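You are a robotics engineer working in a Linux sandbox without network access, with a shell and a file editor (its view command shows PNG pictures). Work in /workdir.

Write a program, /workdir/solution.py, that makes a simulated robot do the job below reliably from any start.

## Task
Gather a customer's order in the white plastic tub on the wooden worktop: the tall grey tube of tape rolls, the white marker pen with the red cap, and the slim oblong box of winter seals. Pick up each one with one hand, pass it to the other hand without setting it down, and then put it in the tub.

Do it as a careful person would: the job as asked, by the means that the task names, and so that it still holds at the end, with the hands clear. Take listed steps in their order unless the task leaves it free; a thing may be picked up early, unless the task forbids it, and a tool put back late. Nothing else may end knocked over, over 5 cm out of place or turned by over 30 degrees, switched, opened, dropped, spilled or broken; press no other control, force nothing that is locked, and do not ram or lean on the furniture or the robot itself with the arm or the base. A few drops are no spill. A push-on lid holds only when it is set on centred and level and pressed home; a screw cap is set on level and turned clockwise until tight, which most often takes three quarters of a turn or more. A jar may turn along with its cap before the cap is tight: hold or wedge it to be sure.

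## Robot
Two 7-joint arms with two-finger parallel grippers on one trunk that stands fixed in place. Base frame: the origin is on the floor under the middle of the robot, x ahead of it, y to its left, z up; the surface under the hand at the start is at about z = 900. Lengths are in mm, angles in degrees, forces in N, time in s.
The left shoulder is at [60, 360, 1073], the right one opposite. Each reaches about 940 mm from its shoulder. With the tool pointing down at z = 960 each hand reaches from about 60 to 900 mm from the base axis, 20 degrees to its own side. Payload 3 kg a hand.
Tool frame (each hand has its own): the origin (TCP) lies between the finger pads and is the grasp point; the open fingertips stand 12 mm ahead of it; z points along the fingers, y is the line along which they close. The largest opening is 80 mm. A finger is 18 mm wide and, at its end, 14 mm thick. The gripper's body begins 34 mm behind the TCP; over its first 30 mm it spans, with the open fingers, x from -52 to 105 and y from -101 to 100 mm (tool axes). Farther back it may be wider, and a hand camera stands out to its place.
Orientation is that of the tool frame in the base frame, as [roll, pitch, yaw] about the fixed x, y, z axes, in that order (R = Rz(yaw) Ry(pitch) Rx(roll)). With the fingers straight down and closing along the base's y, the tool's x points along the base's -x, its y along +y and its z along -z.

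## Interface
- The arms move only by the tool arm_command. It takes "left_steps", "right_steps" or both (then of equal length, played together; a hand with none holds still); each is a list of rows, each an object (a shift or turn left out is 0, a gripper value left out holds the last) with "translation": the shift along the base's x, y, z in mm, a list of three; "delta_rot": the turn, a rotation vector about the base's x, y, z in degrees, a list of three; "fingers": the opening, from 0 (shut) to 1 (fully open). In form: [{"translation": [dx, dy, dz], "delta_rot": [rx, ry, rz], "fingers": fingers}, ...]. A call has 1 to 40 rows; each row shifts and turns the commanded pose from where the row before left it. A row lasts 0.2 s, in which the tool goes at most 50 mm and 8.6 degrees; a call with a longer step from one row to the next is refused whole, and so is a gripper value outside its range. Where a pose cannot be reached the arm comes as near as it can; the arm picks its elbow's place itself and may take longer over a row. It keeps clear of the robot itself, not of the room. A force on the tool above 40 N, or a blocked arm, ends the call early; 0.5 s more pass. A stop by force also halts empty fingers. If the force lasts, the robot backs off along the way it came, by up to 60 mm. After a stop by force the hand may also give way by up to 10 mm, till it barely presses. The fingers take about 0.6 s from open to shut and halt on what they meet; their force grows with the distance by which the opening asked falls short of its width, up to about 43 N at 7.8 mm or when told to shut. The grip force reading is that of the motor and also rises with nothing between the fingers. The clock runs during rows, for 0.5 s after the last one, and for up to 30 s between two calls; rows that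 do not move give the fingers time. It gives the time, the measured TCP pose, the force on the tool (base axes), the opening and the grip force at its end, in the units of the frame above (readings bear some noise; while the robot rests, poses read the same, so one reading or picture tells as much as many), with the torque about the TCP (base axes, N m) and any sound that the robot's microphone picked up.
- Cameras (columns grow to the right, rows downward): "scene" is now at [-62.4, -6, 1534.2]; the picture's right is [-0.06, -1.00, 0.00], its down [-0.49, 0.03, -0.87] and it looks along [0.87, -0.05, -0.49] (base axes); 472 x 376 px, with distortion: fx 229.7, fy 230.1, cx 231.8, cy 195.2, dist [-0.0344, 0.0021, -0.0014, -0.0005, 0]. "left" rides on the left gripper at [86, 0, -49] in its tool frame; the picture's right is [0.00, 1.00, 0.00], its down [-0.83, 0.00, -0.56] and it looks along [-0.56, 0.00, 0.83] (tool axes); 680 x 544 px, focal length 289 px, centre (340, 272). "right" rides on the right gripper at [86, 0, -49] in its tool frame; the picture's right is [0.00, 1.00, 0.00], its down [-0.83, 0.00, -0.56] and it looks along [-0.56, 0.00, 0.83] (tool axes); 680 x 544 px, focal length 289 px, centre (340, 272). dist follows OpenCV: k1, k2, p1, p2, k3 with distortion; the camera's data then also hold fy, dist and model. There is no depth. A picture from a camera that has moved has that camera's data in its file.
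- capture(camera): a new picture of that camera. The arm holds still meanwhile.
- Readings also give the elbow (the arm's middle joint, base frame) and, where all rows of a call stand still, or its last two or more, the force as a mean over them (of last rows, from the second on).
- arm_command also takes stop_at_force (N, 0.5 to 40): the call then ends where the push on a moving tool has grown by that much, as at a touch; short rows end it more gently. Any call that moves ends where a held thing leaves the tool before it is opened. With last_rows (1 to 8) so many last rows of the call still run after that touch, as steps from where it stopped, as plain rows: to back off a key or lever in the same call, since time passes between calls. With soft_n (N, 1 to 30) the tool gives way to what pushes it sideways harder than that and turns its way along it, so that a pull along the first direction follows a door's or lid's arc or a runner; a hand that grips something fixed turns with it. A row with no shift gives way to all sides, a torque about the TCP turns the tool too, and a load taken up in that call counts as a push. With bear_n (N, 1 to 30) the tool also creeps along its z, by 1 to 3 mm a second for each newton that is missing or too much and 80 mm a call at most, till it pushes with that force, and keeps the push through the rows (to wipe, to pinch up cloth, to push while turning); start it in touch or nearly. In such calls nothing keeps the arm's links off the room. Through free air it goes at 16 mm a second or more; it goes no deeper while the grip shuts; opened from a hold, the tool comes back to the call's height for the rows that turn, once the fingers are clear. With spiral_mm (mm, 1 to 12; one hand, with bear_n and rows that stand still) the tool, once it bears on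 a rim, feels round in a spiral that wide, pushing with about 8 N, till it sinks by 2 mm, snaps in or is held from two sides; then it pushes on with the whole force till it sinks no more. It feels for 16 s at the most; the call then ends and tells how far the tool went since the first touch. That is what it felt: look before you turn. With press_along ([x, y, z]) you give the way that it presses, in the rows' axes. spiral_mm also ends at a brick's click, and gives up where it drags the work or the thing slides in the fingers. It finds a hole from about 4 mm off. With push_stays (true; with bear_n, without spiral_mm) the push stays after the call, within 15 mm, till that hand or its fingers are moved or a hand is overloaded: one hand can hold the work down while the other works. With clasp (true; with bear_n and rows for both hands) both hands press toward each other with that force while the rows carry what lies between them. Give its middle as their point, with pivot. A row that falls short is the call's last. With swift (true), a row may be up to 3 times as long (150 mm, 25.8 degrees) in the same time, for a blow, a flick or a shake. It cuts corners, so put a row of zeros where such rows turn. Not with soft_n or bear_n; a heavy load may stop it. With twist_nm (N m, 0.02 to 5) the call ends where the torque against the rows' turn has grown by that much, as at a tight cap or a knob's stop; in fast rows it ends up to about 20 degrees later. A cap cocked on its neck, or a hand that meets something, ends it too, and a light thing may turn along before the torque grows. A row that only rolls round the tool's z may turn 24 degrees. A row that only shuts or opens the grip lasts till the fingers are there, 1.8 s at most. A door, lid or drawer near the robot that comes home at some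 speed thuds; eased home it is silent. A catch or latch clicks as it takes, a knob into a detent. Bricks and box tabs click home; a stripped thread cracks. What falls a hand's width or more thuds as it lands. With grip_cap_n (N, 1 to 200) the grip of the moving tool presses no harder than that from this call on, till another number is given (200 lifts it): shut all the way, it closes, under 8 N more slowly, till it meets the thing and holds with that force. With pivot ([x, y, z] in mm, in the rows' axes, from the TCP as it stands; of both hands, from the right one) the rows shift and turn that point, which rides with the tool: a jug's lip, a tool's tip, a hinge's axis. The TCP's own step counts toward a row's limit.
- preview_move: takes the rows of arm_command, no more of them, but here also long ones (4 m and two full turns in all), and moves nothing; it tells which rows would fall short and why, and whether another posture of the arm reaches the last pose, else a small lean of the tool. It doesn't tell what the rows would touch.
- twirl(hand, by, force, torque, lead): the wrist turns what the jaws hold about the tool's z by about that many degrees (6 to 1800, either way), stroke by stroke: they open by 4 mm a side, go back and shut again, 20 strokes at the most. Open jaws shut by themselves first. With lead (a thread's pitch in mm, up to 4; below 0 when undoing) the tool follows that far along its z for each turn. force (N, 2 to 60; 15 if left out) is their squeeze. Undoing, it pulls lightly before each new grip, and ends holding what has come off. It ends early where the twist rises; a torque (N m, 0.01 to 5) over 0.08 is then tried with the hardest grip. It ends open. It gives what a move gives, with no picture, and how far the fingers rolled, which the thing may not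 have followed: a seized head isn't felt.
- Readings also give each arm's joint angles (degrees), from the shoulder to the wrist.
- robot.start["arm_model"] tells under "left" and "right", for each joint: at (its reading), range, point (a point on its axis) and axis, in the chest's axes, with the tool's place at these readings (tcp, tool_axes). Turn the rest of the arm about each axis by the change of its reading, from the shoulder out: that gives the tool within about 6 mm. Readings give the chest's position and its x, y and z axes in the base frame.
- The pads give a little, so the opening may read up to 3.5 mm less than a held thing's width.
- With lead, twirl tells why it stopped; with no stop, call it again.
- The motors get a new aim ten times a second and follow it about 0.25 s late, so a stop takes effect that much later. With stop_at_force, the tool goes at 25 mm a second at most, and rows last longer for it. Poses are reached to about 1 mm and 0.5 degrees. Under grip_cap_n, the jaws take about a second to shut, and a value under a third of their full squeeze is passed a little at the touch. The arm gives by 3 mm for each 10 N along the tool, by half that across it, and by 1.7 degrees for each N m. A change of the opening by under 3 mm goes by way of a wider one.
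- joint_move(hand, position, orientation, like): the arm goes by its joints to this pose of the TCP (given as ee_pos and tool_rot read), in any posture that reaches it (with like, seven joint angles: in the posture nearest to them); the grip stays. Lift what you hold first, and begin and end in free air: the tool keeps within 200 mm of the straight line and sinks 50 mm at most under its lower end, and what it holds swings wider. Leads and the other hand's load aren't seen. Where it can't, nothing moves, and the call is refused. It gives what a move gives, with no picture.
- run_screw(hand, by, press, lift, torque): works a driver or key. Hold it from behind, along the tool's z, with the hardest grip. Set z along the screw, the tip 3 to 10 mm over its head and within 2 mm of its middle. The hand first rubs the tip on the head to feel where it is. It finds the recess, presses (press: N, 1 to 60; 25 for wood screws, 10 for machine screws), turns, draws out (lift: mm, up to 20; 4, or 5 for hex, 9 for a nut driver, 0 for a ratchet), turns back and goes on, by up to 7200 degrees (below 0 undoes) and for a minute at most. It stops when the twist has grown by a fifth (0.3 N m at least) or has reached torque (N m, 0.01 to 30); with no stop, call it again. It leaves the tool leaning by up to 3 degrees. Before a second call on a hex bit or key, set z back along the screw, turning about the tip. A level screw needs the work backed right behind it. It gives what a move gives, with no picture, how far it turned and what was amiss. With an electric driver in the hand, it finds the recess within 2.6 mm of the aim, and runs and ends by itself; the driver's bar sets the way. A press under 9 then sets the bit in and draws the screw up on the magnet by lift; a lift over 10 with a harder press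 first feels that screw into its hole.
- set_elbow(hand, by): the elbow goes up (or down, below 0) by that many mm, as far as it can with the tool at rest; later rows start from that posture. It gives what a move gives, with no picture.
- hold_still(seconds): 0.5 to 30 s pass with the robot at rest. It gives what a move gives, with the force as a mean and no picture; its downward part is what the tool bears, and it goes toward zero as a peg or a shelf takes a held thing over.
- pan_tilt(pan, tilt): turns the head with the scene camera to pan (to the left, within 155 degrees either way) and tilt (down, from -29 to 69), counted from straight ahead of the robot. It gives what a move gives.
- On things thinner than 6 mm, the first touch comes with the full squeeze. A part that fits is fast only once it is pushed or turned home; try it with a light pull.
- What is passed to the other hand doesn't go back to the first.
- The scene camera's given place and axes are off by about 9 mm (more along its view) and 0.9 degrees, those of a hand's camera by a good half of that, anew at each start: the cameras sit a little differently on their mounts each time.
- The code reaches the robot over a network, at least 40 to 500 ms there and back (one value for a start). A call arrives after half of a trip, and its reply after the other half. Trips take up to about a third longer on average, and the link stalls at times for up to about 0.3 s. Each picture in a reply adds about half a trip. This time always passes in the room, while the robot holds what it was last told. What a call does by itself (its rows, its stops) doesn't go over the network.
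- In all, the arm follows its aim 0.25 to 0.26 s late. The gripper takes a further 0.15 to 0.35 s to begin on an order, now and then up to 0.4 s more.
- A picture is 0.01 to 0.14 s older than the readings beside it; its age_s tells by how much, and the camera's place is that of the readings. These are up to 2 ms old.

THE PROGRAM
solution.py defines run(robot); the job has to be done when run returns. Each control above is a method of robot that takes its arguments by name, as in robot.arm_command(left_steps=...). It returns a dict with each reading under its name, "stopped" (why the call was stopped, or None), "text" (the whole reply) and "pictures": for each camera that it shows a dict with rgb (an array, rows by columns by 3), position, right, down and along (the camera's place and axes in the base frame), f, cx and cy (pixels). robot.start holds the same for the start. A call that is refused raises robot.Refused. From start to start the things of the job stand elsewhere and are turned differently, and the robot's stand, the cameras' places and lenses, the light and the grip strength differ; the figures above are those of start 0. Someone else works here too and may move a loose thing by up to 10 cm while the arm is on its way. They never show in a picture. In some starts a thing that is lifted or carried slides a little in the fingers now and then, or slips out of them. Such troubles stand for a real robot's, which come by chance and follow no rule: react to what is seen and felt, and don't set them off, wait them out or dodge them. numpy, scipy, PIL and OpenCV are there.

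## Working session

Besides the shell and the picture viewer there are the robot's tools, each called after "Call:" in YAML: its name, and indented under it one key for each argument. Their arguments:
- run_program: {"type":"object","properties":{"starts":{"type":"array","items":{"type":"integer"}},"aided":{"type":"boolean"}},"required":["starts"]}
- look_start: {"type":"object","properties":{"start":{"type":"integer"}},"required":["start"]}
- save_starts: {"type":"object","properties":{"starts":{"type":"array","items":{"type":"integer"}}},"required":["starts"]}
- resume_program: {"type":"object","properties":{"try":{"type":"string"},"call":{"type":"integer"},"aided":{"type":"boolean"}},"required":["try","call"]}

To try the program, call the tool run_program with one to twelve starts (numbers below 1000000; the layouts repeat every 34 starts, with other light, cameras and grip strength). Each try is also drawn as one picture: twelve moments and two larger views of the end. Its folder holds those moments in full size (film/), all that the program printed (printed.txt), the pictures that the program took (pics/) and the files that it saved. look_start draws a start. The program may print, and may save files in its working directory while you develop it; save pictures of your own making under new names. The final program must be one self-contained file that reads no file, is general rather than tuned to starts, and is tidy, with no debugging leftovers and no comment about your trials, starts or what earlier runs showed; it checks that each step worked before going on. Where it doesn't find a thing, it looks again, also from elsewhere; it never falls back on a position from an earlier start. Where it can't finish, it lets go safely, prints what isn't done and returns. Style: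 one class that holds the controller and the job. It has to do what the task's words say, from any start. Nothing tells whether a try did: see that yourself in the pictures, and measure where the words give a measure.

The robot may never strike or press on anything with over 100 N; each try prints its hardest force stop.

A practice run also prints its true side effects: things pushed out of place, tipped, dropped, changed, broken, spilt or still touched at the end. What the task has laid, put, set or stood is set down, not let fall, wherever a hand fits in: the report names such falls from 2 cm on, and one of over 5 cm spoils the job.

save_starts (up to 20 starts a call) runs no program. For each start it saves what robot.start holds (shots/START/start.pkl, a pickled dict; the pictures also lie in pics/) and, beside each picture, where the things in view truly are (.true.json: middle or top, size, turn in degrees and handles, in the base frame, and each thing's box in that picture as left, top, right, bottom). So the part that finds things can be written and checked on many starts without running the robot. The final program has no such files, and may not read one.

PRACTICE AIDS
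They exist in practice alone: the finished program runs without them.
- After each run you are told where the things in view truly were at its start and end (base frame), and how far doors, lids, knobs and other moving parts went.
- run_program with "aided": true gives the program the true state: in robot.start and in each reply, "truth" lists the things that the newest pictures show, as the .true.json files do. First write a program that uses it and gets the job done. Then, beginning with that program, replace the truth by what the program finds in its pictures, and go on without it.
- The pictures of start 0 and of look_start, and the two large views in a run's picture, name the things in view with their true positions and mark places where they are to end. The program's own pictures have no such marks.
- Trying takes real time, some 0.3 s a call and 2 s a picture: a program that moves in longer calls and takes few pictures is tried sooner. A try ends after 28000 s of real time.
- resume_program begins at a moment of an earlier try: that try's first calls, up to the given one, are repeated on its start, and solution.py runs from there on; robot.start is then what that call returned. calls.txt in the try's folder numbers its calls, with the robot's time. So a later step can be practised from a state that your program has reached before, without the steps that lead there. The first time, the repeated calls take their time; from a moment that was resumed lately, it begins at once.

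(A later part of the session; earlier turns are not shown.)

```bash
cd /workdir; cat src/2_vision.py
```

```text
# ---------------------------------------------------------------- pictures

def pad_edges(rgb):
    """Top row, bottom row and innermost column of each dark finger pad, or None if unclear."""
    grey = cv2.GaussianBlur(rgb.astype(np.float32).mean(axis=2), (0, 0), 0.7)

    def step(profile, low, high):
        slope = np.gradient(profile)
        k = low + slope[low:high].argmax()
        curve = min(slope[k - 1] - 2 * slope[k] + slope[k + 1], -1e-6)
        return k + np.clip(0.5 * (slope[k - 1] - slope[k + 1]) / curve, -1, 1)

    images, rough = (grey, grey[:, ::-1]), []
    for image in images:
        mean = cv2.blur(image, (35, 55))[345:480, 130:265]
        row, column = np.add(np.unravel_index(mean.argmin(), mean.shape), (345, 130))
        window = image[row - 55:row + 55, column - 25:column + 55]
        dark = window < mean.min() + 0.3 * (np.percentile(window, 70) - mean.min())
        dark = cv2.morphologyEx(dark.astype(np.uint8), cv2.MORPH_OPEN, np.ones((5, 5), np.uint8))
        count, _, stats, _ = cv2.connectedComponentsWithStats(dark)
        if count < 2:
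            return None
        left, _, width, _, _ = stats[1 + stats[1:, 4].argmax()]
        rough.append((row, column - 26 + left + width))
    height = int(0.41 * (grey.shape[1] - rough[0][1] - rough[1][1]) - 16)
    edges = []
    for image, (row, inner) in zip(images, rough):
        level = np.sqrt(image)
        top = step(-level[:, inner - 24:inner - 11].mean(axis=1), row - 68, row - 15)
        bottom = step(level[:, inner - 34:inner - 18].mean(axis=1), int(top) + height - 7, min(int(top) + height + 9, 540))
        inner = step(level[int(top) + 19:int(top) + 30].mean(axis=0), inner - 5, inner + 6)
        edges += [top, bottom, inner if image is grey else grey.shape[1] - 1 - inner]
    return np.array(edges)


def camera_pose(picture):
    pose = shift(*picture["position"])
    pose[:3, :3] = np.c_[picture["right"], picture["down"], picture["along"]]
    return pose


def project(view, points):
    """Pixel columns, rows and depths of points."""
    local = (points - view.pose[:3, 3]) @ view.pose[:3, :3]
    depth = np.maximum(local[..., 2], 5.0)
    return (view.f * local[..., 0] / depth + view.cx - 0.5,
            view.f * local[..., 1] / depth + view.cy - 0.5, depth)


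def sample(image, u, v):
    """Interpolated pixel values; 0 outside the picture."""
    count = u.size
    maps = [np.resize(np.clip(a, -9, 9999).astype(np.float32), (count // 512 + 1, 512)) for a in (u, v)]
    values = cv2.remap(image, *maps, cv2.INTER_LINEAR)
    return values.reshape((-1,) + image.shape[2:])[:count].reshape(u.shape + image.shape[2:])


def paint(mask, view, points, value, margin):
    """Paints the convex hull of points into a mask."""
    u, v, depth = project(view, points)
    if np.sum(depth > 5) >= 3:
        hull = cv2.convexHull(np.clip(np.c_[u, v], -4000, 4000)[depth > 5].astype(np.int32))
        cv2.fillConvexPoly(mask, hull, value)
        cv2.polylines(mask, [hull], True, value, 2 * margin + 1)


def smoothed(view, width):
    if width not in view.smoothed:
        view.smoothed[width] = cv2.GaussianBlur(view.layers, (0, 0), 0.6 * width)
    return view.smoothed[width]


def edge_samples(solid):
    """Short pieces of a solid's edges, each with the two faces that meet there."""
    ring, half_z = outline(solid), solid.half[2]
    sides = np.roll(ring, -1, axis=0) - ring
    normals = np.vstack([np.c_[unit(sides[:, ::-1] * [1, -1]), np.zeros(len(ring))], -UP, UP])
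    offsets = np.r_[dot(normals[:-2, :2], ring)[:, 0], half_z, half_z]
    middles, pieces, faces = [], [], []
    for k, (corner, side) in enumerate(zip(ring, sides)):
        for start, edge, pair in (([*corner, -half_z], [0, 0, 2 * half_z], (k, (k - 1) % len(ring))),
                                  ([*corner, -half_z], [*side, 0], (k, len(ring))),
                                  ([*corner, half_z], [*side, 0], (k, len(ring) + 1))):
            count = int(np.ceil(np.linalg.norm(edge) / 9))
            for fraction in (np.arange(count) + 0.5) / count:
                middles.append(np.add(start, np.multiply(edge, fraction)))
                pieces.append(np.divide(edge, count))
                faces.append(pair)
    return SimpleNamespace(normals=normals, offsets=offsets, middles=np.array(middles),
                           pieces=np.array(pieces), faces=np.array(faces).T)


EDGES = {name: edge_samples(solid) for name, solid in SHAPES.items()}


def outline_match(name, poses, view, visible, blur):
    """How well the silhouette of a thing at each pose lies on an outline in a view.

    Gives the match (up to 1 against bare wood, up to 0.5 against anything else) summed over the
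    visible part of the silhouette, and the share that this part has.
    """
    edges = EDGES[name]
    local = inverse(view.pose) @ poses
    eye = -np.einsum("nji,nj->ni", local[:, :3, :3], local[:, :3, 3])
    facing = eye @ edges.normals.T > edges.offsets
    pose, piece = np.nonzero(facing[:, edges.faces[0]] != facing[:, edges.faces[1]])
    rotation, origin = local[pose, :3, :3], local[pose, :3, 3]
    point = np.einsum("nij,nj->ni", rotation, edges.middles[piece]) + origin
    along = np.einsum("nij,nj->ni", rotation, edges.pieces[piece])
    depth = np.maximum(point[:, 2:], 15.0)
    pixel = view.f * point[:, :2] / depth + (view.cx - 0.5, view.cy - 0.5)
    normal = np.cross(point, along)
    length = np.linalg.norm(normal[:, :2], axis=1) / np.linalg.norm(point, axis=1)
    normal = unit(normal[:, :2] * -np.sign(dot(normal, origin)))
    scale = view.f / max(np.median(np.linalg.norm(local[:, :3, 3], axis=1)), 60.0)
    width = int(2 ** np.clip(np.round(np.log2(blur * scale)), 0, 3))
    layers = smoothed(view, width)
    inside, outside, beyond = (sample(layers, *(pixel + k * width * normal).T) for k in (-1, 1, 2.5))
    jump = inside - outside
    wood = np.clip((0.2 - beyond[:, 3]) / 0.1, 0, 1)
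    any_edge = np.tanh(np.linalg.norm(jump[:, :3] * (0.7, 1.5, 1.5), axis=1) / 0.25)
    busy = np.tanh(np.linalg.norm((outside - beyond)[:, :3] * (0.7, 1.5, 1.5), axis=1) / 0.25)
    match = wood * np.tanh(jump[:, 3] / 0.15) + (1 - wood) * 0.6 * (any_edge - 0.5 * busy)
    weight = length * sample(visible, *pixel.T) * (depth[:, 0] > 15)
    total = np.bincount(pose, length, len(poses)) + 1e-6
    return (np.bincount(pose, weight * match, len(poses)) / total,
            np.bincount(pose, weight, len(poses)) / total)


def marking_match(name, poses, view, visible, share):
    """A bonus for what lies within the outline: the pen's red ends, the tub's pale inside."""
    if name == "pen":
        along = np.r_[PEN_CAP + np.array([-60, -26, -12, -6, -3, -1, 1, 3, 6, 12, 26, 40]), -56, -64]
        pattern = np.where((along > PEN_CAP) | (along < -60), 1.0, -1.2) / 7
        axis, direction = transform(poses, np.outer(np.r_[along, -along], UP)), poses[:, None, :3, 2]
        side = unit(np.cross(direction, view.pose[:3, 3] - axis))
        front = axis + 7 * np.cross(side, direction)
        u, v, _ = project(view, np.stack([front + 4 * side, front - 4 * side]))
        red = np.clip(sample(view.layers, u, v)[..., 2] / 0.3 - 0.7, 0, 1) * sample(visible, u, v)
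        either_way = red.mean(axis=0).reshape(len(poses), 2, -1) @ pattern
        return 0.4 * (either_way.max(axis=1) - 0.7 * share)
    if name == "tub":
        ring = np.c_[outline(SHAPES[name]), np.zeros(16)]
        u, v, _ = project(view, transform(poses, np.vstack([0.85 * ring, 0.6 * ring])))
        pale = np.clip(sample(smoothed(view, 2), u, v)[..., 3] / 0.1, 0, 1)
        weight = sample(visible, u, v)
        return 0.5 * np.mean(weight * (pale - 0.6) * (weight > 0.6), axis=1)
    return 0.0


def overlap(name, pose, views, masks):
    """How closely a thing's silhouette coincides with a patch that is not wood, from 0 to 1."""
    solid = SHAPES[name]
    grown = Solid(np.add(solid.half, 14.0), solid.corner and solid.corner + 14.0)
    common, union = 35.0, 50.0
    for view, mask in zip(views, masks):
        zone = np.zeros_like(mask)
        paint(zone, view, transform(pose, corners_of(grown)), 1, 0)
        paint(zone, view, transform(pose, corners_of(solid)), 2, 0)
        foreign = np.clip(view.layers[..., 3] / 0.1 - 0.5, 0, 1)
        inside, around = (foreign[(mask == 1) & (zone == k)] for k in (2, 1))
        common, union = common + inside.sum(), union + inside.size + around.sum()
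    return common / union
```

```bash
cd /workdir; cat src/3_see.py
```

```text
class OrderPacker:
    """Controls the two arms and does the job. A step that goes wrong raises RuntimeError."""

    def __init__(self, robot):
        self.robot = robot
        self.rng = np.random.default_rng(0)
        self.tool, self.gap, self.joints, self.elbow, self.force = {}, {}, {}, {}, {}
        self.mount = {}  # each camera's offset from its given place
        self.wood = {}  # the worktop's colour in each camera
        self.worktop = None  # its least and greatest x and y
        self.places = {}  # poses of the tub and of the things that are at rest
        self.packed = set()  # what lies in the tub
        self.unconfirmed = set()  # what was let go in the tub but has not been seen there
        self.tub_was = None  # where the tub was last seen
        self.held = None  # name, hand and pose in that hand of what is carried
        self.givers = {}  # for each thing that has been passed, the hand that gave it
        self.blocked = []  # spots over the tub where the way down was not free
        self.read(robot.start)

    def read(self, reply):
        """Takes in the readings of a reply. Raises if the carried thing is gone."""
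        for hand in OTHER:
            pose = shift(*reply[f"{hand}_ee_pos"])
            pose[:3, :3] = Rotation.from_euler("xyz", reply[f"{hand}_tool_rot"], True).as_matrix()
            self.tool[hand] = pose
            self.gap[hand] = reply[f"{hand}_finger_gap"]
            self.joints[hand] = reply[f"{hand}_joint angles"]
            self.elbow[hand] = np.array(reply[f"{hand}_elbow"])
            self.force[hand] = np.array(reply[f"{hand}_ft_force"])
        if self.held and self.gap[self.held.hand] < 8:
            name, self.held = self.held.name, None
            raise RuntimeError(f"the {name} slipped out")

    def carries(self, hand):
        return self.held is not None and self.held.hand == hand

    def missing(self):
        """The things whose whereabouts are not known."""
        return [name for name in SHAPES if name not in self.places and not (self.held and self.held.name == name)]

    # ------------------------------------------------------------ seeing

    def calibrate(self, hand, picture):
        """Finds how a camera sits on its mount from where it sees the open finger pads."""
        edges = pad_edges(picture["rgb"])
        if edges is None:
            return
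        pads = transform(self.tool[hand], np.vstack([PAD_EDGES * (1, -1, 1), PAD_EDGES]))
        view = SimpleNamespace(f=picture["f"], cx=picture["cx"], cy=picture["cy"])

        def misfit(p):
            view.pose = camera_pose(picture) @ shift(*p[:3]) @ spin(p[3:])
            u, v, _ = project(view, pads)
            seen = np.array([v[0], v[1], u[2], v[3], v[4], u[5]])
            return np.r_[(seen - edges) / 0.7, p[:3] / (3.0, 3.0, 6.0), p[3:] / 0.3]

        fit = least_squares(misfit, np.zeros(6))
        if np.abs(fit.fun[:6]).max() < 3:
            self.mount[hand] = shift(*fit.x[:3]) @ spin(fit.x[3:])

    def colour_layers(self, hand, view, rgb):
        """Log brightness, yellowness and redness beyond the wood's, and how unlike wood each pixel is."""
        rgb = cv2.GaussianBlur(rgb.astype(np.float32), (0, 0), 0.6)
        red, green, blue = cv2.split(np.log(rgb + 6))
        red_clipped, green_clipped, _ = cv2.split(np.clip((rgb - 244) / 9, 0, 1))
        light = (red + green + blue) / 3 - 5
        hues = cv2.merge([(red + green) / 2 - blue + 0.08 * light, red - green])
        low, high = self.worktop or ((550, -400), (950, 400))
        u, v, _ = project(view, np.mgrid[low[0]:high[0]:6.0, low[1]:high[1]:6.0, TOP:TOP + 1].reshape(3, -1).T)
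        samples = sample(hues, u, v)[sample(view.free * (1 - red_clipped), u, v) > 0.5]
        if hand not in self.wood:
            self.wood[hand] = np.median(samples[samples[:, 0] >= np.percentile(samples[:, 0], 90) - 0.25], axis=0)
        samples = samples[np.abs(samples - self.wood[hand]).max(axis=1) < 0.15]
        yellow, red = cv2.split(hues - (np.median(samples, axis=0) if len(samples) > 200 else self.wood[hand]))
        not_white = np.clip((245 - rgb[..., 2]) / 30, 0, 1)
        lost = not_white * red_clipped * np.maximum(-red, 0)  # overexposed wood turns pale
        yellow, red = yellow + lost / 2 + 0.06 * not_white * green_clipped, red + lost
        return cv2.merge([light, yellow, red, np.clip(np.maximum(-yellow, red - 0.1), -0.03, 0.45)])

    def view_of(self, hand, picture):
        """Prepares a picture: its camera's true place, its colours and the parts that the robot covers."""
        if hand not in self.mount and self.gap[hand] > FULL_GAP - 1:
            self.calibrate(hand, picture)
        view = SimpleNamespace(pose=camera_pose(picture) @ self.mount.get(hand, np.eye(4)), f=picture["f"],
                               cx=picture["cx"], cy=picture["cy"], smoothed={}, robot=[])
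        view.free = np.ones(picture["rgb"].shape[:2], np.float32)
        for middle, solid in hand_parts(self.gap[hand])[:5]:
            paint(view.free, view, transform(self.tool[hand], middle + surface(solid, 12)), 0, 3)
        view.free[:4] = view.free[-4:] = view.free[:, :4] = view.free[:, -4:] = 0
        view.layers = self.colour_layers(hand, view, picture["rgb"])
        other = OTHER[hand]
        for middle, solid in hand_parts(self.gap[other]):
            view.robot.append(transform(self.tool[other], middle + corners_of(solid)))
        arm = posture(other, self.tool[other])
        ball = unit(surface(Solid((1, 1, 1), 0), 1))
        view.robot += [middle + radius * ball for middle, radius in zip(arm.balls, arm.radii)]
        return view

    def look(self, *hands):
        self.read(self.robot.hold_still(seconds=0.5))
        return [self.view_of(hand, self.robot.capture(camera=hand)["pictures"][hand]) for hand in hands]

    def visible(self, view, name, near=None):
        """Mask of where nothing known hides a thing that lies near a point, or anywhere."""
        eye = view.pose[:3, 3]
        covers = list(view.robot)
        covers += [transform(pose, corners_of(SHAPES[other])) for other, pose in self.places.items()
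                   if other != "tub" and (other != name or near is None and other in self.packed)]
        if self.held and self.held.name != name:
            covers.append(transform(self.carried(), corners_of(SHAPES[self.held.name])))
        if near is not None:
            covers = [points for points in covers
                      if np.linalg.norm(points.mean(axis=0) - eye) < np.linalg.norm(near - eye)]
        if name != "tub" and "tub" in self.places:
            tub, ring = self.places["tub"], outline(SHAPES["tub"])
            rings = [transform(tub, np.c_[ring * size, np.full(len(ring), z)])
                     for size, z in ((1.0, 2), (0.9, 2), (0.83, -108))]
            if near is None or (near[2] < RIM and beyond_wall(tub, near[None])[0] > 0
                                and np.linalg.norm(tub[:2, 3] - eye[:2]) < np.linalg.norm((near - eye)[:2])):
                covers.append(np.vstack(rings))
            elif near[2] < RIM:
                for k in range(len(ring)):
                    wall = np.vstack([points[[k - 1, k]] for points in rings])
                    outward = np.cross(wall[1] - wall[0], wall[0] - wall[4])
                    if outward @ (eye - wall[0]) > 0 > outward @ (near - wall[0]):
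                        covers.append(wall)
        mask = np.full_like(view.free, 0.5)
        for grown, value in ((8, 0.0), (-8, 1.0)):  # the worktop's own edge is no evidence
            low, high = self.worktop[0] - grown, self.worktop[1] + grown
            paint(mask, view, np.mgrid[low[0]:high[0]:30j, low[1]:high[1]:60j, TOP:TOP + 1].reshape(3, -1).T, value, 0)
        if name != "tub" and "tub" in self.places and near is not None \
                and beyond_wall(self.places["tub"], near[None])[0] < 0:
            mask[:] = 1.0
        for points in covers:
            paint(mask, view, points, 0, 2)
        return mask * view.free

    def match(self, name, poses, views, masks, blur):
        """The match of poses with all views, and the mean share of the silhouette that is seen."""
        score = seen = 0.0
        for view, mask in zip(views, masks):
            outline_score, share = outline_match(name, poses, view, mask, blur)
            score, seen = score + outline_score + marking_match(name, poses, view, mask, share), seen + share
        return score / len(views), seen / len(views)

    def fit(self, name, views, poses_of, spread, masks=None, count=300, stiffness=0.0):
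        """Fits a thing's pose to views; `poses_of` turns parameters near zero into poses."""
        spread = np.array(spread, float)
        if masks is None:
            near = poses_of(np.zeros((1, len(spread))))[0, :3, 3]
            masks = [self.visible(view, name, near) for view in views]
        best = np.zeros(len(spread))
        for blur, width in ((5.0, 1.0), (2.5, 0.35), (1.0, 0.12)):
            def cost(p):
                score, seen = self.match(name, poses_of(p), views, masks, blur)
                return -score - 0.25 * (1 - seen) + stiffness * np.sum((p / spread) ** 2, axis=1)

            guesses = best + self.rng.normal(size=(count, len(spread))) * spread * width
            guesses[0] = best
            best, _ = minimise(cost, guesses, self.rng, rounds=len(spread), count=100)
            count = 120
        pose = poses_of(best[None])
        score, seen = (value[0] for value in self.match(name, pose, views, masks, 1.5))
        return SimpleNamespace(pose=pose[0], quality=score / (seen + 0.03), seen=seen,
                               merit=score + 0.25 * (1 - seen))

    def fit_resting(self, name, pose, views, spread=6.0, masks=None):
        """Fits a thing's place and turn on the worktop, from near a pose."""
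        turns = not (name == "tube" and abs(pose[2, 2]) > 0.9)

        def poses_of(p):
            return moved(turned(pose, turn("z", p[:, 2] * turns)), p * (1, 1, 0))

        return self.fit(name, views, poses_of, (spread, spread, spread), masks)

    def search(self, name, views, around=None):
        """Looks for a thing all over the worktop in each way that it can rest, or around a pose."""
        masks = [self.visible(view, name) for view in views]
        (low, high), solid, rests = self.worktop, SHAPES[name], RESTS[name]
        step, from_wall = (10.0, 100.0) if name == "tub" else (5.0, 20.0)
        spots = np.mgrid[low[0]:high[0] - from_wall:step, low[1]:high[1]:step].reshape(2, -1).T
        if around is not None:
            spots = spots[np.linalg.norm(spots - around[:2, 3], axis=1) < 120]
            rests = [rest for rest in rests if abs(TOP + rest[2] - around[2, 3]) < 1]
        cross = 0.5 * solid.half[1] * np.array([[1, 0, 0], [-1, 0, 0], [0, 1, 0], [0, -1, 0]])
        core = surface(Solid(np.multiply(solid.half, 0.6), 0), 1e3)

        def filled(points):
            hits = seen = 0.0
            for view, mask in zip(views, masks):
                u, v, _ = project(view, points)
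                weight = sample(mask, u, v)
                hits, seen = hits + weight * (sample(smoothed(view, 1), u, v)[..., 3] > 0.12), seen + weight
            return hits.sum(axis=-1) / (seen.sum(axis=-1) + 0.3)

        fits = []
        for rest in rests:
            x, y = spots[filled(np.c_[spots, np.full(len(spots), TOP + rest[2])][:, None] + cross) > 0.6].T
            if len(x) == 0:
                continue
            yaws = [0.0] if name == "tube" and rest[1] == 0 else np.arange(0, 90 if name == "tub" else 180, 11.25)
            poses = resting(rest, x[:, None], y[:, None], yaws).reshape(-1, 4, 4)
            poses = poses[np.argsort(-filled(transform(poses, core)))[:4000]]
            score, _ = self.match(name, poses, views, masks, 5.0)
            for _ in range(2):
                pose = poses[score.argmax()]
                fits.append(self.fit_resting(name, pose, views, 4.0, masks))
                score[np.linalg.norm(poses[:, :3, 3] - pose[:3, 3], axis=1) < 40] = -1
        fits = [fit for fit in fits if fit.quality > RECOGNISED and fit.seen > (0.45 if around is None else 0.25)]
        for fit in fits:
            fit.likeness = fit.merit + overlap(name, fit.pose, views, masks)
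        return max(fits, key=lambda fit: fit.likeness, default=None)

    def identify(self, views):
        """Finds things on the worktop, the clearest first so that no other is taken for it.

        What counts as packed is looked for as well, in case it has got out.
        """
        names = [name for name in ORDER if name in self.missing() or name in self.packed]
        while names:
            fits = {name: self.search(name, views) for name in names}
            likeness = {name: fit.likeness - 0.25 * (name in self.packed) for name, fit in fits.items() if fit}
            name = max(likeness, key=likeness.get, default=None)
            if name is None or likeness[name] < IDENTIFIED:
                return
            self.places[name] = fits[name].pose
            self.packed.discard(name)
            names.remove(name)

    def measure_worktop(self, views):
        """Finds the rectangle of wood from views that show its near and far edge."""
        xs, ys = np.arange(300.0, 1300.0, 4.0), np.arange(-900.0, 900.0, 4.0)
        grid = np.stack(np.meshgrid(xs, ys, [TOP], indexing="ij"), axis=-1)[:, :, 0]
        wood = seen = 0.0
        for view in views:
            u, v, _ = project(view, grid)
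            weight = sample(view.free, u, v)
            wood, seen = wood + weight * (sample(smoothed(view, 2), u, v)[..., 3] < 0.12), seen + weight
        rows = np.nonzero(wood.sum(axis=1) > 0.4 * seen.sum(axis=1) + 1)[0]
        rows = max(np.split(rows, np.nonzero(np.diff(rows) > 15)[0] + 1), key=len)
        columns = np.nonzero(wood[rows].sum(axis=0) > 0.5 * seen[rows].sum(axis=0) + 10)[0]
        if min(len(rows), len(columns)) > 100:
            self.worktop = [np.array([xs[rows[end]], ys[columns[end]]]) for end in (0, -1)]

    def search_tub(self, name, views, expected=None):
        """Looks for a thing that stands, leans or lies in the tub, first where it is expected."""
        tub, solid = self.places["tub"], SHAPES[name]
        masks = [self.visible(view, name, np.r_[tub[:2, 3], FLOOR + 20]) for view in views]

        def fit_near(pose):
            def poses_of(p):
                poses = moved(turned(pose, spin(p[:, 2:])), np.c_[p[:, :2], np.zeros(len(p))])
                return lowered(poses, solid, FLOOR)

            return self.fit(name, views, poses_of, (5, 5, 4, 4, 4), masks, stiffness=0.001)

        fits = [] if expected is None else [fit_near(expected)]
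        if not fits or fits[0].quality < IN_TUB:
            x, y, heading, lean, roll = self.rng.uniform((-80, -80, -180, -10, 0), (80, 80, 180, 115, 180), (60000, 5)).T
            lean = lean.clip(0, 90)
            poses = lowered(shift(tub[0, 3] + x, tub[1, 3] + y) @ turn("z", heading) @ turn("y", lean)
                            @ turn("z", 90 * np.round(roll / 90)), solid, FLOOR)
            points = transform(poses, surface(solid, 65.0))
            room = np.where(points[..., 2] < RIM, -beyond_wall(tub, points), 99.0).min(axis=1)
            poses = poses[(room > -4) & ((room < 8) | (lean % 90 == 0))][:8000]
            score, _ = self.match(name, poses, views, masks, 4.0)
            fits += [fit_near(pose) for pose in poses[np.argsort(-score)[:4]]]
        return max((fit for fit in fits if fit.quality > IN_TUB and fit.seen > 0.25),
                   key=lambda fit: fit.quality * min(fit.seen, 0.6), default=None)

    def note_place(self, name, pose):
        """Notes where a thing rests. What is in the tub has gone along if the tub was moved."""
        if name == "tub":
            if self.tub_was is not None:
                pose = pose @ turn("z", 90 * np.round(rotvec_between(pose, self.tub_was)[2] / 90))
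                if not close(self.tub_was, pose, 15.0, 8.0):
                    for each in self.packed:
                        self.places[each] = pose @ inverse(self.tub_was) @ self.places[each]
            self.tub_was = pose
        self.places[name] = pose

    def recheck(self, views):
        """Measures anew what rests on the worktop in good view, and forgets what is gone."""
        for name, pose in list(self.places.items()):
            steep = [view for view in views if unit(view.pose[:3, 3] - pose[:3, 3])[2] > 0.42]
            if name in self.packed or not steep:
                continue
            masks = [self.visible(view, name, pose[:3, 3]) for view in steep]
            if self.match(name, pose[None], steep, masks, 1.5)[1][0] * len(steep) < 0.45:
                continue
            here, elsewhere = self.fit_resting(name, pose, steep, 5.0, masks), self.search(name, steep, pose)
            fit = elsewhere if elsewhere and elsewhere.merit > here.merit + 0.06 else here
            if fit.quality > RECOGNISED:
                self.note_place(name, fit.pose)
            else:
                del self.places[name]

    def measure_hold(self, views):
        """Measures how the carried thing sits in the jaws, where it can have slid and turned."""
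        held = self.held

        def poses_of(p):
            x, y, z, roll, pitch, yaw = p.T
            return (self.tool[held.hand] @ shift(x, y, z) @ turn("y", pitch) @ turn("x", roll)
                    @ turn("z", yaw) @ held.pose)

        fit = self.fit(held.name, views, poses_of, (4, 1, 4, 0.7, 4, 0.7), stiffness=0.006)
        slid = self.fit(held.name, views, poses_of, (18, 1, 18, 0.7, 20, 0.7), count=3000, stiffness=0.006)
        if slid.merit > fit.merit + (0.025 if len(views) > 1 else 0.1):
            fit = slid
        if fit.quality > 0.25:
            held.pose = inverse(self.tool[held.hand]) @ fit.pose
        return fit.quality > 0.25
```

```bash
cd /workdir; cat src/4_plan.py
```

```text
    # ------------------------------------------------------------ planning

    def carried(self):
        return self.tool[self.held.hand] @ self.held.pose

    def room(self, points, ignore=None):
        """Distance from points to the wall, the tub and the things at rest."""
        result = self.worktop[1][0] - points[..., 0]
        low = points[..., 2] < RIM + 160
        near, nearest = points[low], result[low]
        for name, pose in self.places.items():
            if name == "tub":
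                nearest = np.minimum(nearest, tub_distance(pose, near))
            elif name != ignore:
                nearest = np.minimum(nearest, distance(SHAPES[name], transform(inverse(pose), near)))
        result[low] = nearest
        return result

    def arm_room(self, hand, tools, gap, ignore=None, leeway=1.0):
        """Least clearance of a hand and its arm, and the arm's posture.

        The fingers may come down to the worktop, and their clearance counts `leeway` times.
        """
        arm, local = posture(hand, tools), hand_points(gap)
        points, fingers = transform(tools, local), local[:, 2] > -33.0
        room = self.room(points, ignore)
        room = np.where(fingers, leeway * room, np.minimum(room, points[..., 2] - TOP))
        links = np.minimum(self.room(arm.balls, ignore), arm.balls[..., 2] - TOP) - arm.radii
        return np.minimum(room.min(axis=-1), links.min(axis=-1)), arm

    def apart(self, hand, tools, gap, others, other_gap):
        """Least distance between the hands, and that between the links of the arms."""
        between = inverse(others) @ tools
        hands = hand_distance(hand_parts(other_gap), transform(between, hand_points(gap))).min(axis=-1)
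        arm, other = posture(hand, tools), posture(OTHER[hand], others)
        spans = np.linalg.norm(arm.balls[..., None, :] - other.balls[..., None, :, :], axis=-1)
        links = (spans - arm.radii[:, None] - other.radii).min(axis=(-1, -2))
        for balls, pose in ((arm.balls, others), (other.balls, tools)):
            to_hand = hand_distance(hand_parts(FULL_GAP), transform(inverse(pose), balls)) - arm.radii
            links = np.minimum(links, to_hand.min(axis=-1))
        return hands, links

    def bad_landing(self, points, avoid_tub=True):
        """Cost of the places where a thing would land if it slipped out at these points."""
        cost = ramp(points[..., 0] - self.worktop[0][0], 190, 60) + (points[..., 2] - TOP) / 120
        if avoid_tub and "tub" in self.places:
            from_tub = np.linalg.norm(points[..., :2] - self.places["tub"][:2, 3], axis=-1)
            cost = cost + 2 * np.minimum(ramp(from_tub, 230, 150), 2)
        return cost

    def plan_grasp(self, name, hand):
        """Chooses how a hand takes a thing off the worktop, near one end of it.

        Where the arm cannot reach otherwise, the hand comes askew and the jaws turn the thing.
        """
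        thing, solid = self.places[name], SHAPES[name]
        points = surface(solid, 9.0)
        top = transform(thing, points)[:, 2].max()
        upright = abs(thing[2, 2]) > 0.7
        across = thing[:3, 1] if upright else unit(np.cross(thing[:3, 2], UP))
        width = np.ptp(transform(thing, points) @ across)
        gap = min(width + 40, FULL_GAP)
        on_edge = name == "box" and width < 30
        base = shift(*thing[:3, 3]) @ turn("z", np.degrees(np.arctan2(across[0], -across[1])))
        any_side = upright and name == "tube"
        reach = 0.0 if upright else 30.0 if name == "tube" else solid.half[2] - 26
        tips = hand_points(gap)[hand_points(gap)[:, 2] > 0]

        def grasps(p):
            heading, along, depth, pitch, roll, skew = p.T
            heading = heading if any_side else 180 * np.round(heading / 180)
            square = base @ turn("z", heading) @ turn("x", 180) @ shift(along * reach)
            tools = square @ turn("z", skew) @ turn("y", pitch) @ turn("x", roll)
            lowest = (transform(tools, tips)[..., 2] - tools[:, 2, 3:]).min(axis=1)
            square[:, 2, 3] = tools[:, 2, 3] = np.maximum(top - depth, TOP + 1.8 - lowest)
            return tools, inverse(square @ turn("y", pitch)) @ thing

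        def ease(p):
            _, along, depth, pitch, roll, skew = p.T
            tools, _ = grasps(p)
            arm = posture(hand, tools)
            askew = np.hypot(roll, skew)
            overlap = top - tools[:, 2, 3] - 12 * tools[:, 2, 2]
            lean = 0.0 if upright else -12 * np.sign(along)
            cost = (arm.strain + arm.roll_strain + 0.3 * ramp(np.abs(arm.roll), 0, 150)
                    + ramp(np.abs(pitch - lean), 0, 30) + 10 * ramp(np.abs(pitch), 55, 60)
                    + 2 * ramp(askew, 0, 30 if on_edge else 12) + 10 * ramp(askew, 42, 46)
                    + 2 * ramp(overlap, min(top - TOP - 3, 32), min(top - TOP - 6.5, 20))
                    + ramp(depth, 22, 24))
            if not upright:
                cost += 2 * ramp(np.abs(along), 0.95, 0.5) + 2 * ramp(np.abs(along), 1.0, 1.3)
            if name == "box" and not on_edge:
                cost += 10 * (along < 0)  # the camera would stand in the other hand's way
            return cost

        def cost(p):
            tools, _ = grasps(p)
            way = tools[:, None] @ shift(z=np.array([0.0, -25.0, -HOVER]))
            room, arm = self.arm_room(hand, way, gap, ignore=name)
            local = transform(inverse(way[:, :2]) @ thing, points)
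            parts = hand_parts(gap)
            jaws = hand_distance(parts[:4], local).min(axis=(1, 2))
            palm = hand_distance(parts[4:], local[:, 0]).min(axis=1)
            return (ease(p) + arm.strain[:, 2] + arm.roll_strain[:, 2] + tight(room.min(axis=1), 22, 6)
                    + tight(jaws, min((gap - width) / 2 - 2, 10), 3) + tight(palm, 8, 3))

        guesses = self.rng.uniform((-180, -1.2, 10, -55, -42, -30), (180, 1.2, 22, 55, 42, 30), (9000, 6))
        guesses[::2, 4:] *= self.rng.uniform(0, 0.4, (4500, 1))
        best, least = minimise(cost, promising(ease, guesses, 700), self.rng, rounds=6, count=120)
        tools, holds = grasps(best[None])
        return SimpleNamespace(name=name, hand=hand, tool=tools[0], hold=holds[0], gap=gap, width=width, cost=least)

    def plan_drag(self, name, hand):
        """Chooses how shut fingers press on a lying thing and draw it out into the open.

        A round thing is drawn along its axis, so that it does not roll.
        """
        thing, solid = self.places[name], SHAPES[name]
        points = transform(thing, surface(solid, 20.0))
        (near, right), (_, left) = self.worktop

        def drags(p):
            heading, pitch, across, along, x, y = p.T
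            spots = (thing @ shift(across * (solid.half[0] - solid.corner), 0, along * solid.half[2]))[:, :3, 3]
            tools = shift(*spots.T[:2], points[:, 2].max()) @ turn("z", heading) @ turn("y", 180 + pitch)
            pulls = np.outer(x, thing[:3, 2]) if solid.corner else np.c_[x, y, 0 * x]
            return tools @ shift(9 * np.sign(pitch), 0, -12), pulls

        def ease(p):
            tools, pulls = drags(p)
            arm, ends = posture(hand, tools), thing[:3, 3] + pulls
            inside = np.min([ends[:, 0] - near, ends[:, 1] - right, left - ends[:, 1]], axis=0)
            off_middle = np.abs(p[:, 2:4]).max(axis=1)
            return (arm.strain + arm.roll_strain + ramp(np.abs(p[:, 1]), 0, 55) + ramp(off_middle, 0, 0.6)
                    + 10 * ramp(off_middle, 0.8, 0.86) + tight(inside, 140, 80) + ramp(np.abs(pulls).max(axis=1), 0, 200)
                    + 3 * ramp(np.linalg.norm(ends - SHOULDER[hand], axis=1), 740, 860))

        def cost(p):
            tools, pulls = drags(p)
            way = pulls[:, None] * np.linspace(0, 1, 4)[:, None]
            room, arm = self.arm_room(hand, moved(tools[:, None], way), 0.0, ignore=name)
            load = self.room(points + way[:, :, None], name).min(axis=-1)
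            return (ease(p) + (arm.strain + arm.roll_strain)[:, -1] + tight(room.min(axis=1), 18, 6)
                    + tight(load.min(axis=1) - min(load[0, 0], 20), 0, -5) + 3 * ramp(load[:, -1], 130, 0))

        guesses = self.rng.uniform(-1, 1, (9000, 6)) * (180, 58, 0.8, 0.8, 220, 220)
        best, least = minimise(cost, promising(ease, guesses, 900), self.rng, rounds=6, count=120)
        tools, pulls = drags(best[None])
        return SimpleNamespace(hand=hand, tool=tools[0], pull=pulls[0], cost=least)

    def put_cost(self, name, hand, things, holds, easing):
        """Cost of setting a thing down in the tub at these poses, and the tool's ways down to them.

        On the way down the thing leans towards the hand by up to `easing` more, to spare the reach.
        """
        solid = SHAPES[name]
        foot = things @ shift(z=solid.half[2])
        axis = unit(np.cross(foot[:, :3, 3] - SHOULDER[hand], UP))
        way = np.stack([lowered(turned(foot, spin(axis * (easing * share)[:, None])) @ shift(z=-solid.half[2]),
                                solid, FLOOR + share * (RIM + 22 - FLOOR)) for share in (1.0, 0.7, 0.35, 0.0)], axis=1)
        load = self.room(transform(way[:, 1:], surface(solid, 12.0 if name == "pen" else 18.0)), name).min(axis=-1)
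        way = way @ inverse(holds)[:, None]
        tools, width = way[:, -1], 2 * solid.half[1]
        leeway = 2.5 if name == "pen" else 1.8
        closed, arm = self.arm_room(hand, way[:, 1:], width, name, leeway)
        away = moved(tools, 25 * unit(UP - tools[:, :3, 2]))
        opened, _ = self.arm_room(hand, np.stack([tools, away], axis=1), width + RELEASE, name, leeway)
        hover = posture(hand, way[:, 0])
        return (tight(np.minimum(closed.min(axis=1), opened.min(axis=1)), 16, 5)
                + tight(load.min(axis=1), *((6, 2) if name == "pen" else (11, 3.5)))
                + hover.strain + hover.roll_strain + arm.strain[:, 0] / 2), way

    def pen_berths(self):
        """Ways to lean the pen in the tub so that it stays: its foot (x, y), its lean (x, y) and a cost.

        At best it spans from the base of the standing tube to a wall; else it stands steeply in a corner.
        """
        tub = self.places["tub"]
        corners = CORNERS @ tub[:3, :3].T
        berths = np.c_[81 * unit(corners[:, :2]), 11 * unit(corners[:, :2]), np.full(4, 6.0)]
        if "tube" in self.places and abs(self.places["tube"][2, 2]) > 0.98:
            base = (self.places["tube"] - tub)[:3, 3] * (1, 1, 0)
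            ways = np.vstack([WALLS @ tub[:3, :3].T, unit(corners - base)])
            feet = base + 39.0 * ways
            leans = pen_lean(tub, tub[:3, 3] + feet, ways, 5.0)
            costs = np.r_[3 * ramp(leans[:4], 42, 22), 3 * ramp(leans[4:], 30, 10)] + 3 * ramp(leans, 48, 54)
            berths = np.vstack([berths, np.c_[feet[:, :2], leans[:, None] * ways[:, :2], costs]])
        return berths[berths[:, 4] <= 6]

    def plan_put(self, name, hand, hold=None, like=None):
        """Chooses where a thing is set down in the tub and, unless given, how the hand holds it.

        Tube and box are stood on end, the tube far off; the pen is leant against the wall.
        With `like`, an earlier plan is adjusted where that will do.
        """
        solid, tub = SHAPES[name], self.places["tub"]
        outward = unit((tub[:3, 3] - SHOULDER[hand]) * (1, 1, 0))
        bearing = np.degrees(np.arctan2(outward[1], outward[0]))
        corners, sparse = corners_of(solid), surface(solid, 45.0)
        berths = self.pen_berths()

        def puts(p):
            x, y, lean_x, lean_y, heading, angle, depth, _ = p.T
            offset = -16 * np.sin(np.radians(angle)) * (name == "box")
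            holds = turn("y", angle) @ shift(-offset, 0, solid.half[2] - depth)
            if hold is not None:
                holds = np.broadcast_to(hold, holds.shape)
            things = (shift(tub[0, 3] + x, tub[1, 3] + y) @ spin(np.c_[-lean_y, lean_x, 0 * x])
                      @ turn("z", bearing + heading) @ turn("y", 180) @ shift(z=-solid.half[2]))
            return lowered(things, solid, FLOOR), holds

        def ease(p):
            foot, lean, (angle, depth, easing) = p[:, :2], p[:, 2:4], p.T[5:]
            things, holds = puts(p)
            tools, tilt = things @ inverse(holds), np.linalg.norm(lean, axis=1)
            arm = posture(hand, tools)
            cost = arm.strain + arm.roll_strain + 0.3 * ramp(np.abs(arm.roll), 0, 150) + ramp(np.abs(easing), 0, 25)
            cost += tight(-beyond_wall(tub, (things @ shift(z=solid.half[2]))[:, :3, 3]), 14, 8)
            if name == "tube":
                cost += 2 * ramp(tilt, 0, 8) + 10 * ramp(tilt, 11, 13) + 2.5 - foot @ outward[:2] / 25
            elif name == "pen":
                amiss = (ramp(np.linalg.norm(foot[:, None] - berths[:, :2], axis=-1), 1, 4)
                         + ramp(np.linalg.norm(lean[:, None] - berths[:, 2:4], axis=-1), 1, 3.5))
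                cost += (berths[:, 4] + (16 - berths[:, 4]) * amiss / (amiss + 10)).min(axis=1)
            else:
                edgewise, flatwise = np.degrees(np.arcsin(np.abs(things[:, 2, :2]))).T
                cost += ramp(edgewise, 2, 16) + ramp(flatwise, 0, 4) + ramp(tilt, 40, 43)
            for spot in self.blocked:
                cost += 3 * ramp(np.linalg.norm(tools[:, :2, 3] - spot, axis=1), 50, 15)
            if hold is None:
                cost += ramp(angle, 0, 45) + ramp(angle, 0, -25) + 10 * ramp(np.abs(angle), 58, 62)
                cost += ramp(depth, 18, 10) + ramp(depth, 18, 20) + 10 * ramp(depth, 7, 5)
            return cost

        def rough(p):
            things, holds = puts(p)
            load = self.room(transform(things, sparse), name).min(axis=1)
            body = self.room(transform(things @ inverse(holds), hand_points(20.0)[::5]), name).min(axis=1)
            return ease(p) + tight(load, 8, -2) + tight(body, 16, 2)

        def cost(p):
            things, holds = puts(p)
            palm = hand_distance(hand_parts(FULL_GAP)[4:], transform(holds, corners)).min(axis=1)
            return ease(p) + tight(palm, 9, 4) * (hold is None) + self.put_cost(name, hand, things, holds, p[:, 7])[0]

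        def plan(guesses, cost):
            best, least = minimise(cost, guesses, self.rng, rounds=9, count=100)
            things, holds = puts(best[None])
            _, way = self.put_cost(name, hand, things, holds, best[None, 7])
            return SimpleNamespace(thing=things[0], hold=holds[0], way=way[0], choice=best, cost=least)

        if like is not None:
            spread = np.array([6.0, 6, 3, 3, 5, 1, 1, 3])
            adjusted = plan(like.choice + self.rng.normal(size=(100, 8)) * spread,
                            lambda p: cost(p) + 0.05 * np.sum(((p - like.choice) / spread) ** 2, axis=1))
            if adjusted.cost < min(like.cost + 4, INFEASIBLE):
                return adjusted
        count = 24000
        guesses = self.rng.uniform((-90, -90, -6, -6, -180, -58, 8, 0), (90, 90, 6, 6, 180, 58, 19, 25), (count, 8))
        guesses[::2, 4] *= 0.3
        if name != "tube":
            along = np.radians(bearing + guesses[:, 4:5] - (0, 90))
            guesses[:, 2:4] = 0.3 * guesses[:, 2:4] + np.cos(along) * 35 * self.rng.uniform(-1, 1, (count, 1)) ** 3
        if name == "pen":
            aimed = guesses[count // 4:]
            aimed[:, :4] = self.rng.normal(self.rng.choice(berths[:, :4], len(aimed)), (1.5, 1.5, 1, 1))
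        things, holds = puts(guesses)
        strain = np.maximum(posture(hand, things @ inverse(holds)).strain, 10) + self.rng.uniform(size=count)
        return plan(promising(rough, guesses[np.argsort(strain)[:count // 2]], 500), cost)

    def plan_packing(self, name):
        """Chooses a grasp for one hand and a put for the other, leaving room for the things to come.

        A thing that has been passed before is never passed the other way.
        """
        tub, trial = self.places["tub"], copy(self)

        def effort(grasp):
            return grasp.cost + (SIDE[grasp.hand] * (grasp.tool - tub)[1, 3] < 0)

        trial.places, grasps = dict(self.places), []
        for each in sorted(ORDER, key=lambda each: each != name):
            if each in self.places and each not in self.packed:
                options = [trial.plan_grasp(each, hand) for hand in OTHER if self.givers.get(each, hand) == hand]
                grasps.append([grasp for grasp in options if effort(grasp) < min(map(effort, options)) + 12])
                del trial.places[each]
        choices, best = sorted(product(*grasps), key=lambda choice: sum(map(effort, choice))), None
        for attempt, choice in enumerate(islice(cycle(choices), 3 * len(choices))):
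            trial.places, puts = dict(self.places), []
            for grasp in choice:
                puts.append(trial.plan_put(grasp.name, OTHER[grasp.hand]))
                trial.places[grasp.name] = settled(grasp.name, puts[-1].thing, tub)
            total = sum(map(effort, choice)) + puts[0].cost + sum(min(put.cost, 40) for put in puts[1:])
            if best is None or total < best.total:
                best = SimpleNamespace(total=total, grasp=choice[0], puts=puts)
            if max(put.cost for put in best.puts) < 5 + 0.6 * attempt:
                break
        return best.grasp, best.puts[0]

    def plan_pass(self, hold, gap):
        """Chooses where the hands meet, and how the taker comes at the free end to get `hold`."""
        name, giver = self.held.name, self.held.hand
        taker, solid = OTHER[giver], SHAPES[name]
        if self.held.pose[:3, 3] @ self.held.pose[:3, 2] > 0:
            self.held.pose = self.held.pose @ turn("y", 180)  # the free end is the one at -z
        release = min(self.gap[giver] + RELEASE, FULL_GAP)
        rolls = np.arange(0.0, 361.0, 180.0 if name == "box" else 10.0)
        grips = turn("z", rolls) @ inverse(hold)
        between = self.held.pose @ grips
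        way = np.stack([between, between @ shift(z=-25.0), shift(z=25.0) @ between], axis=1)
        crowding = tight(hand_distance(hand_parts(release), transform(way, hand_points(gap))).min(axis=(1, 2)), 30, 8)
        points = surface(solid, 26.0)
        towards = -90.0 * SIDE[taker]

        def meetings(p):
            x, y, z, heading, pitch, roll, relative = p.T
            things = shift(x, y, z) @ turn("z", towards + heading) @ turn("y", 90 + pitch) @ turn("z", roll)
            k = np.round(relative % 360 / rolls[1]).astype(int)
            return things, things @ inverse(self.held.pose), things @ grips[k], k

        def ease(p):
            things, givers, takers, k = meetings(p)
            cost = crowding[k] + 1.5 * self.bad_landing(things[:, :3, 3])
            for hand, tools, weight in ((giver, givers, 2.0), (taker, takers, 0.8)):
                arm = posture(hand, tools)
                sight = unit(things[:, :3, 3] - transform(tools, CAMERA_AT[None])[:, 0])
                cost += arm.strain + arm.roll_strain + 0.3 * ramp(np.abs(arm.roll), 0, 150)
                cost += weight * np.minimum(ramp(sight[:, 2], -0.75, -0.3), 2)
                ground = things[:, 0, 3] + sight[:, 0] * (things[:, 2, 3] - TOP) / np.maximum(-sight[:, 2], 0.3)
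                cost += weight * np.minimum(ramp(ground - self.worktop[0][0], 120, 20), 2)
            return cost + np.linalg.norm(rotvec_between(self.tool[giver], givers), axis=1) / 200

        def cost(p):
            things, givers, takers, _ = meetings(p)
            load = transform(things, points)
            least = np.minimum(self.room(load), load[..., 2] - TOP).min(axis=1)
            total = ease(p)
            for hand, tools, opening in ((giver, givers, release), (taker, takers, gap)):
                room, arm = self.arm_room(hand, tools[:, None] @ shift(z=np.array([0.0, -HOVER])), opening)
                least = np.minimum(least, room.min(axis=1))
                total += (arm.strain + arm.roll_strain)[:, 1] / 2
            links = self.apart(taker, takers, gap, givers, release)[1]
            below = np.c_[things[:, :2, 3], np.full(len(p), TOP + 10)]
            return total + tight(least, 45, 15) + tight(links, 50, 15) + ramp(self.room(below), 100, 40).clip(0, 2)

        near = self.worktop[0][0]
        guesses = self.rng.uniform((near + 60, -330, TOP + 80, -70, -55, -180, 0),
                                   (near + 300, 330, TOP + 300, 70, 55, 180, 360), (20000, 7))
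        best, least = minimise(cost, promising(ease, guesses, 300), self.rng, rounds=8, count=100)
        _, givers, takers, k = meetings(best[None])
        return SimpleNamespace(giver=givers[0], taker=takers[0], grip=grips[k[0]], cost=least)

    def plan_aside(self):
        """Chooses a tool pose that rests the carried thing on free worktop that both hands reach."""
        hand, hold, solid = self.held.hand, self.held.pose, SHAPES[self.held.name]
        down = turn("y", 180)
        axis = (down @ hold)[:3, 2]
        level = turned(down, spin(swing(axis, np.sign(axis[2]) * UP if abs(axis[2]) > 0.6 else unit(axis * (1, 1, 0)))))
        (near, right), (_, left) = self.worktop
        x, y, heading = self.rng.uniform((near + 90, right + 150, -180), (near + 350, left - 150, 180), (1500, 3)).T
        things = lowered(shift(x, y) @ turn("z", heading) @ level @ hold, solid, TOP)
        tools = things @ inverse(hold)
        room, arm = self.arm_room(hand, tools, FULL_GAP)
        around = self.room(transform(things, corners_of(solid))).min(axis=1)
        return tools[np.argmin(arm.strain + arm.roll_strain + posture(OTHER[hand], tools).strain + tight(room, 30, 8)
                               + ramp(around, 140, 50) + self.bad_landing(things[:, :3, 3]))]

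    def plan_view(self, hand, side):
        """Chooses a tool pose whose camera looks steeply into the tub from one side."""
        middle = np.r_[self.places["tub"][:2, 3], FLOOR]
        x, y, z, heading, pitch = self.rng.uniform((-260, 0, 200, -90, -40), (60, 160, 360, 90, 20), (3000, 5)).T
        tools = shift(*(middle + np.c_[x, side * y, z]).T) @ turn("z", heading) @ turn("y", 180 + pitch)
        sight = unit(middle - transform(tools, CAMERA_AT[None])[:, 0])
        room, arm = self.arm_room(hand, tools, FULL_GAP)
        aim = dot(sight, tools[:, :3, :3] @ CAMERA_ALONG)[:, 0]
        return tools[np.argmin(arm.strain + arm.roll_strain + tight(room, 60, 25) + ramp(aim, 0.97, 0.9)
                               + ramp(sight[:, 2], -0.97, -0.85) + ramp(side * sight[:, 1], -0.25, -0.1))]

    def plan_path(self, hand, goal, gap):
        """A clear way to a pose: away from the start, across while turning, and in to the goal."""
        start, other = self.tool[hand], OTHER[hand]
        first = posture(hand, start).roll
        first += 360 * np.round((self.joints[hand][6] - first) / 360)
        last = posture(hand, goal).roll
        tilt = swing(start[:3, 2], goal[:3, 2])
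        load = np.empty((0, 3))
        if self.carries(hand):
            load = transform(self.held.pose, surface(SHAPES[self.held.name], 18.0))

        def paths(p, ends, middle):
            vias = []
            for pose, (rise, draw, back) in ((start, np.abs(p.T[:3])), (goal, np.abs(p.T[3:]))):
                inward = unit((SHOULDER[hand] - pose[:3, 3]) * (1, 1, 0))
                vias.append(pose[:3, 3] + np.outer(rise, UP) + np.outer(draw, inward) - np.outer(back, pose[:3, 2]))
            few, many = np.arange(1, ends + 1) / ends, np.arange(1, middle + 1) / middle
            legs = ((start[:3, 3], vias[0], np.r_[0, few]), (vias[0], vias[1], many), (vias[1], goal[:3, 3], few))
            points = np.concatenate([np.reshape(a, (-1, 1, 3)) + (b - a)[:, None] * t[:, None] for a, b, t in legs], 1)
            share = np.r_[np.zeros(ends + 1), many, np.ones(ends)]
            tools = moved(spin(np.outer(share, tilt)) @ moved(start, -start[:3, 3]), points)
            roll = np.unwrap(posture(hand, tools).roll, period=360)
            roll += first - roll[:, :1]
            extra = first + share * (last - first) - roll
            extra -= extra[:, :1]
            return tools @ turn("z", -SIDE[hand] * extra)

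        def rooms(tools):
            room, arm = self.arm_room(hand, tools, gap)
            points = transform(tools, np.vstack([hand_points(gap)[:40], load]))
            room = np.minimum(room, np.minimum(self.room(points), points[..., 2] - TOP).min(axis=-1))
            room = np.minimum(room, np.minimum(*self.apart(hand, tools, gap, self.tool[other], self.gap[other])))
            if len(load):
                local = transform(inverse(self.tool[other]) @ tools, load)
                room = np.minimum(room, hand_distance(hand_parts(self.gap[other]), local).min(axis=-1))
            elif self.held:
                local = transform(inverse(self.carried()) @ tools, hand_points(gap))
                room = np.minimum(room, distance(SHAPES[self.held.name], local).min(axis=-1))
            return room, arm.strain

        def cost(p):
            tools = paths(p, 2, 12)
            room, strain = rooms(tools)
            wanted = np.minimum(room[:, [0, -1]].min(axis=1), 30.0)
            total = np.linalg.norm(np.diff(tools[..., :3, 3], axis=1), axis=-1).sum(axis=1) / 250
            total += 3 * ramp(room, 45, 15).clip(0, 3).mean(axis=1) + 3 * ramp(room.min(axis=1) - wanted, -2, -10)
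            total += np.maximum(strain.max(axis=1) - strain[:, [0, -1]].max(axis=1), 0)
            if len(load):
                total += self.bad_landing((tools @ self.held.pose)[..., :3, 3], not self.held.passed).mean(axis=1)
            return total

        guesses = self.rng.uniform(0, 1, (50, 6)) ** 3 * (220, 160, 120, 220, 160, 120)
        guesses[0] = 0
        best, _ = minimise(cost, guesses, self.rng, rounds=2, count=25)
        tools = paths(best[None], 3, 24)
        room, _ = rooms(tools)
        if room.min() < min(room[0, 0] - 3, room[0, -1] - 3, 8):
            raise RuntimeError(f"no clear way for the {hand} hand")
        return list(tools[0, 1:])
```

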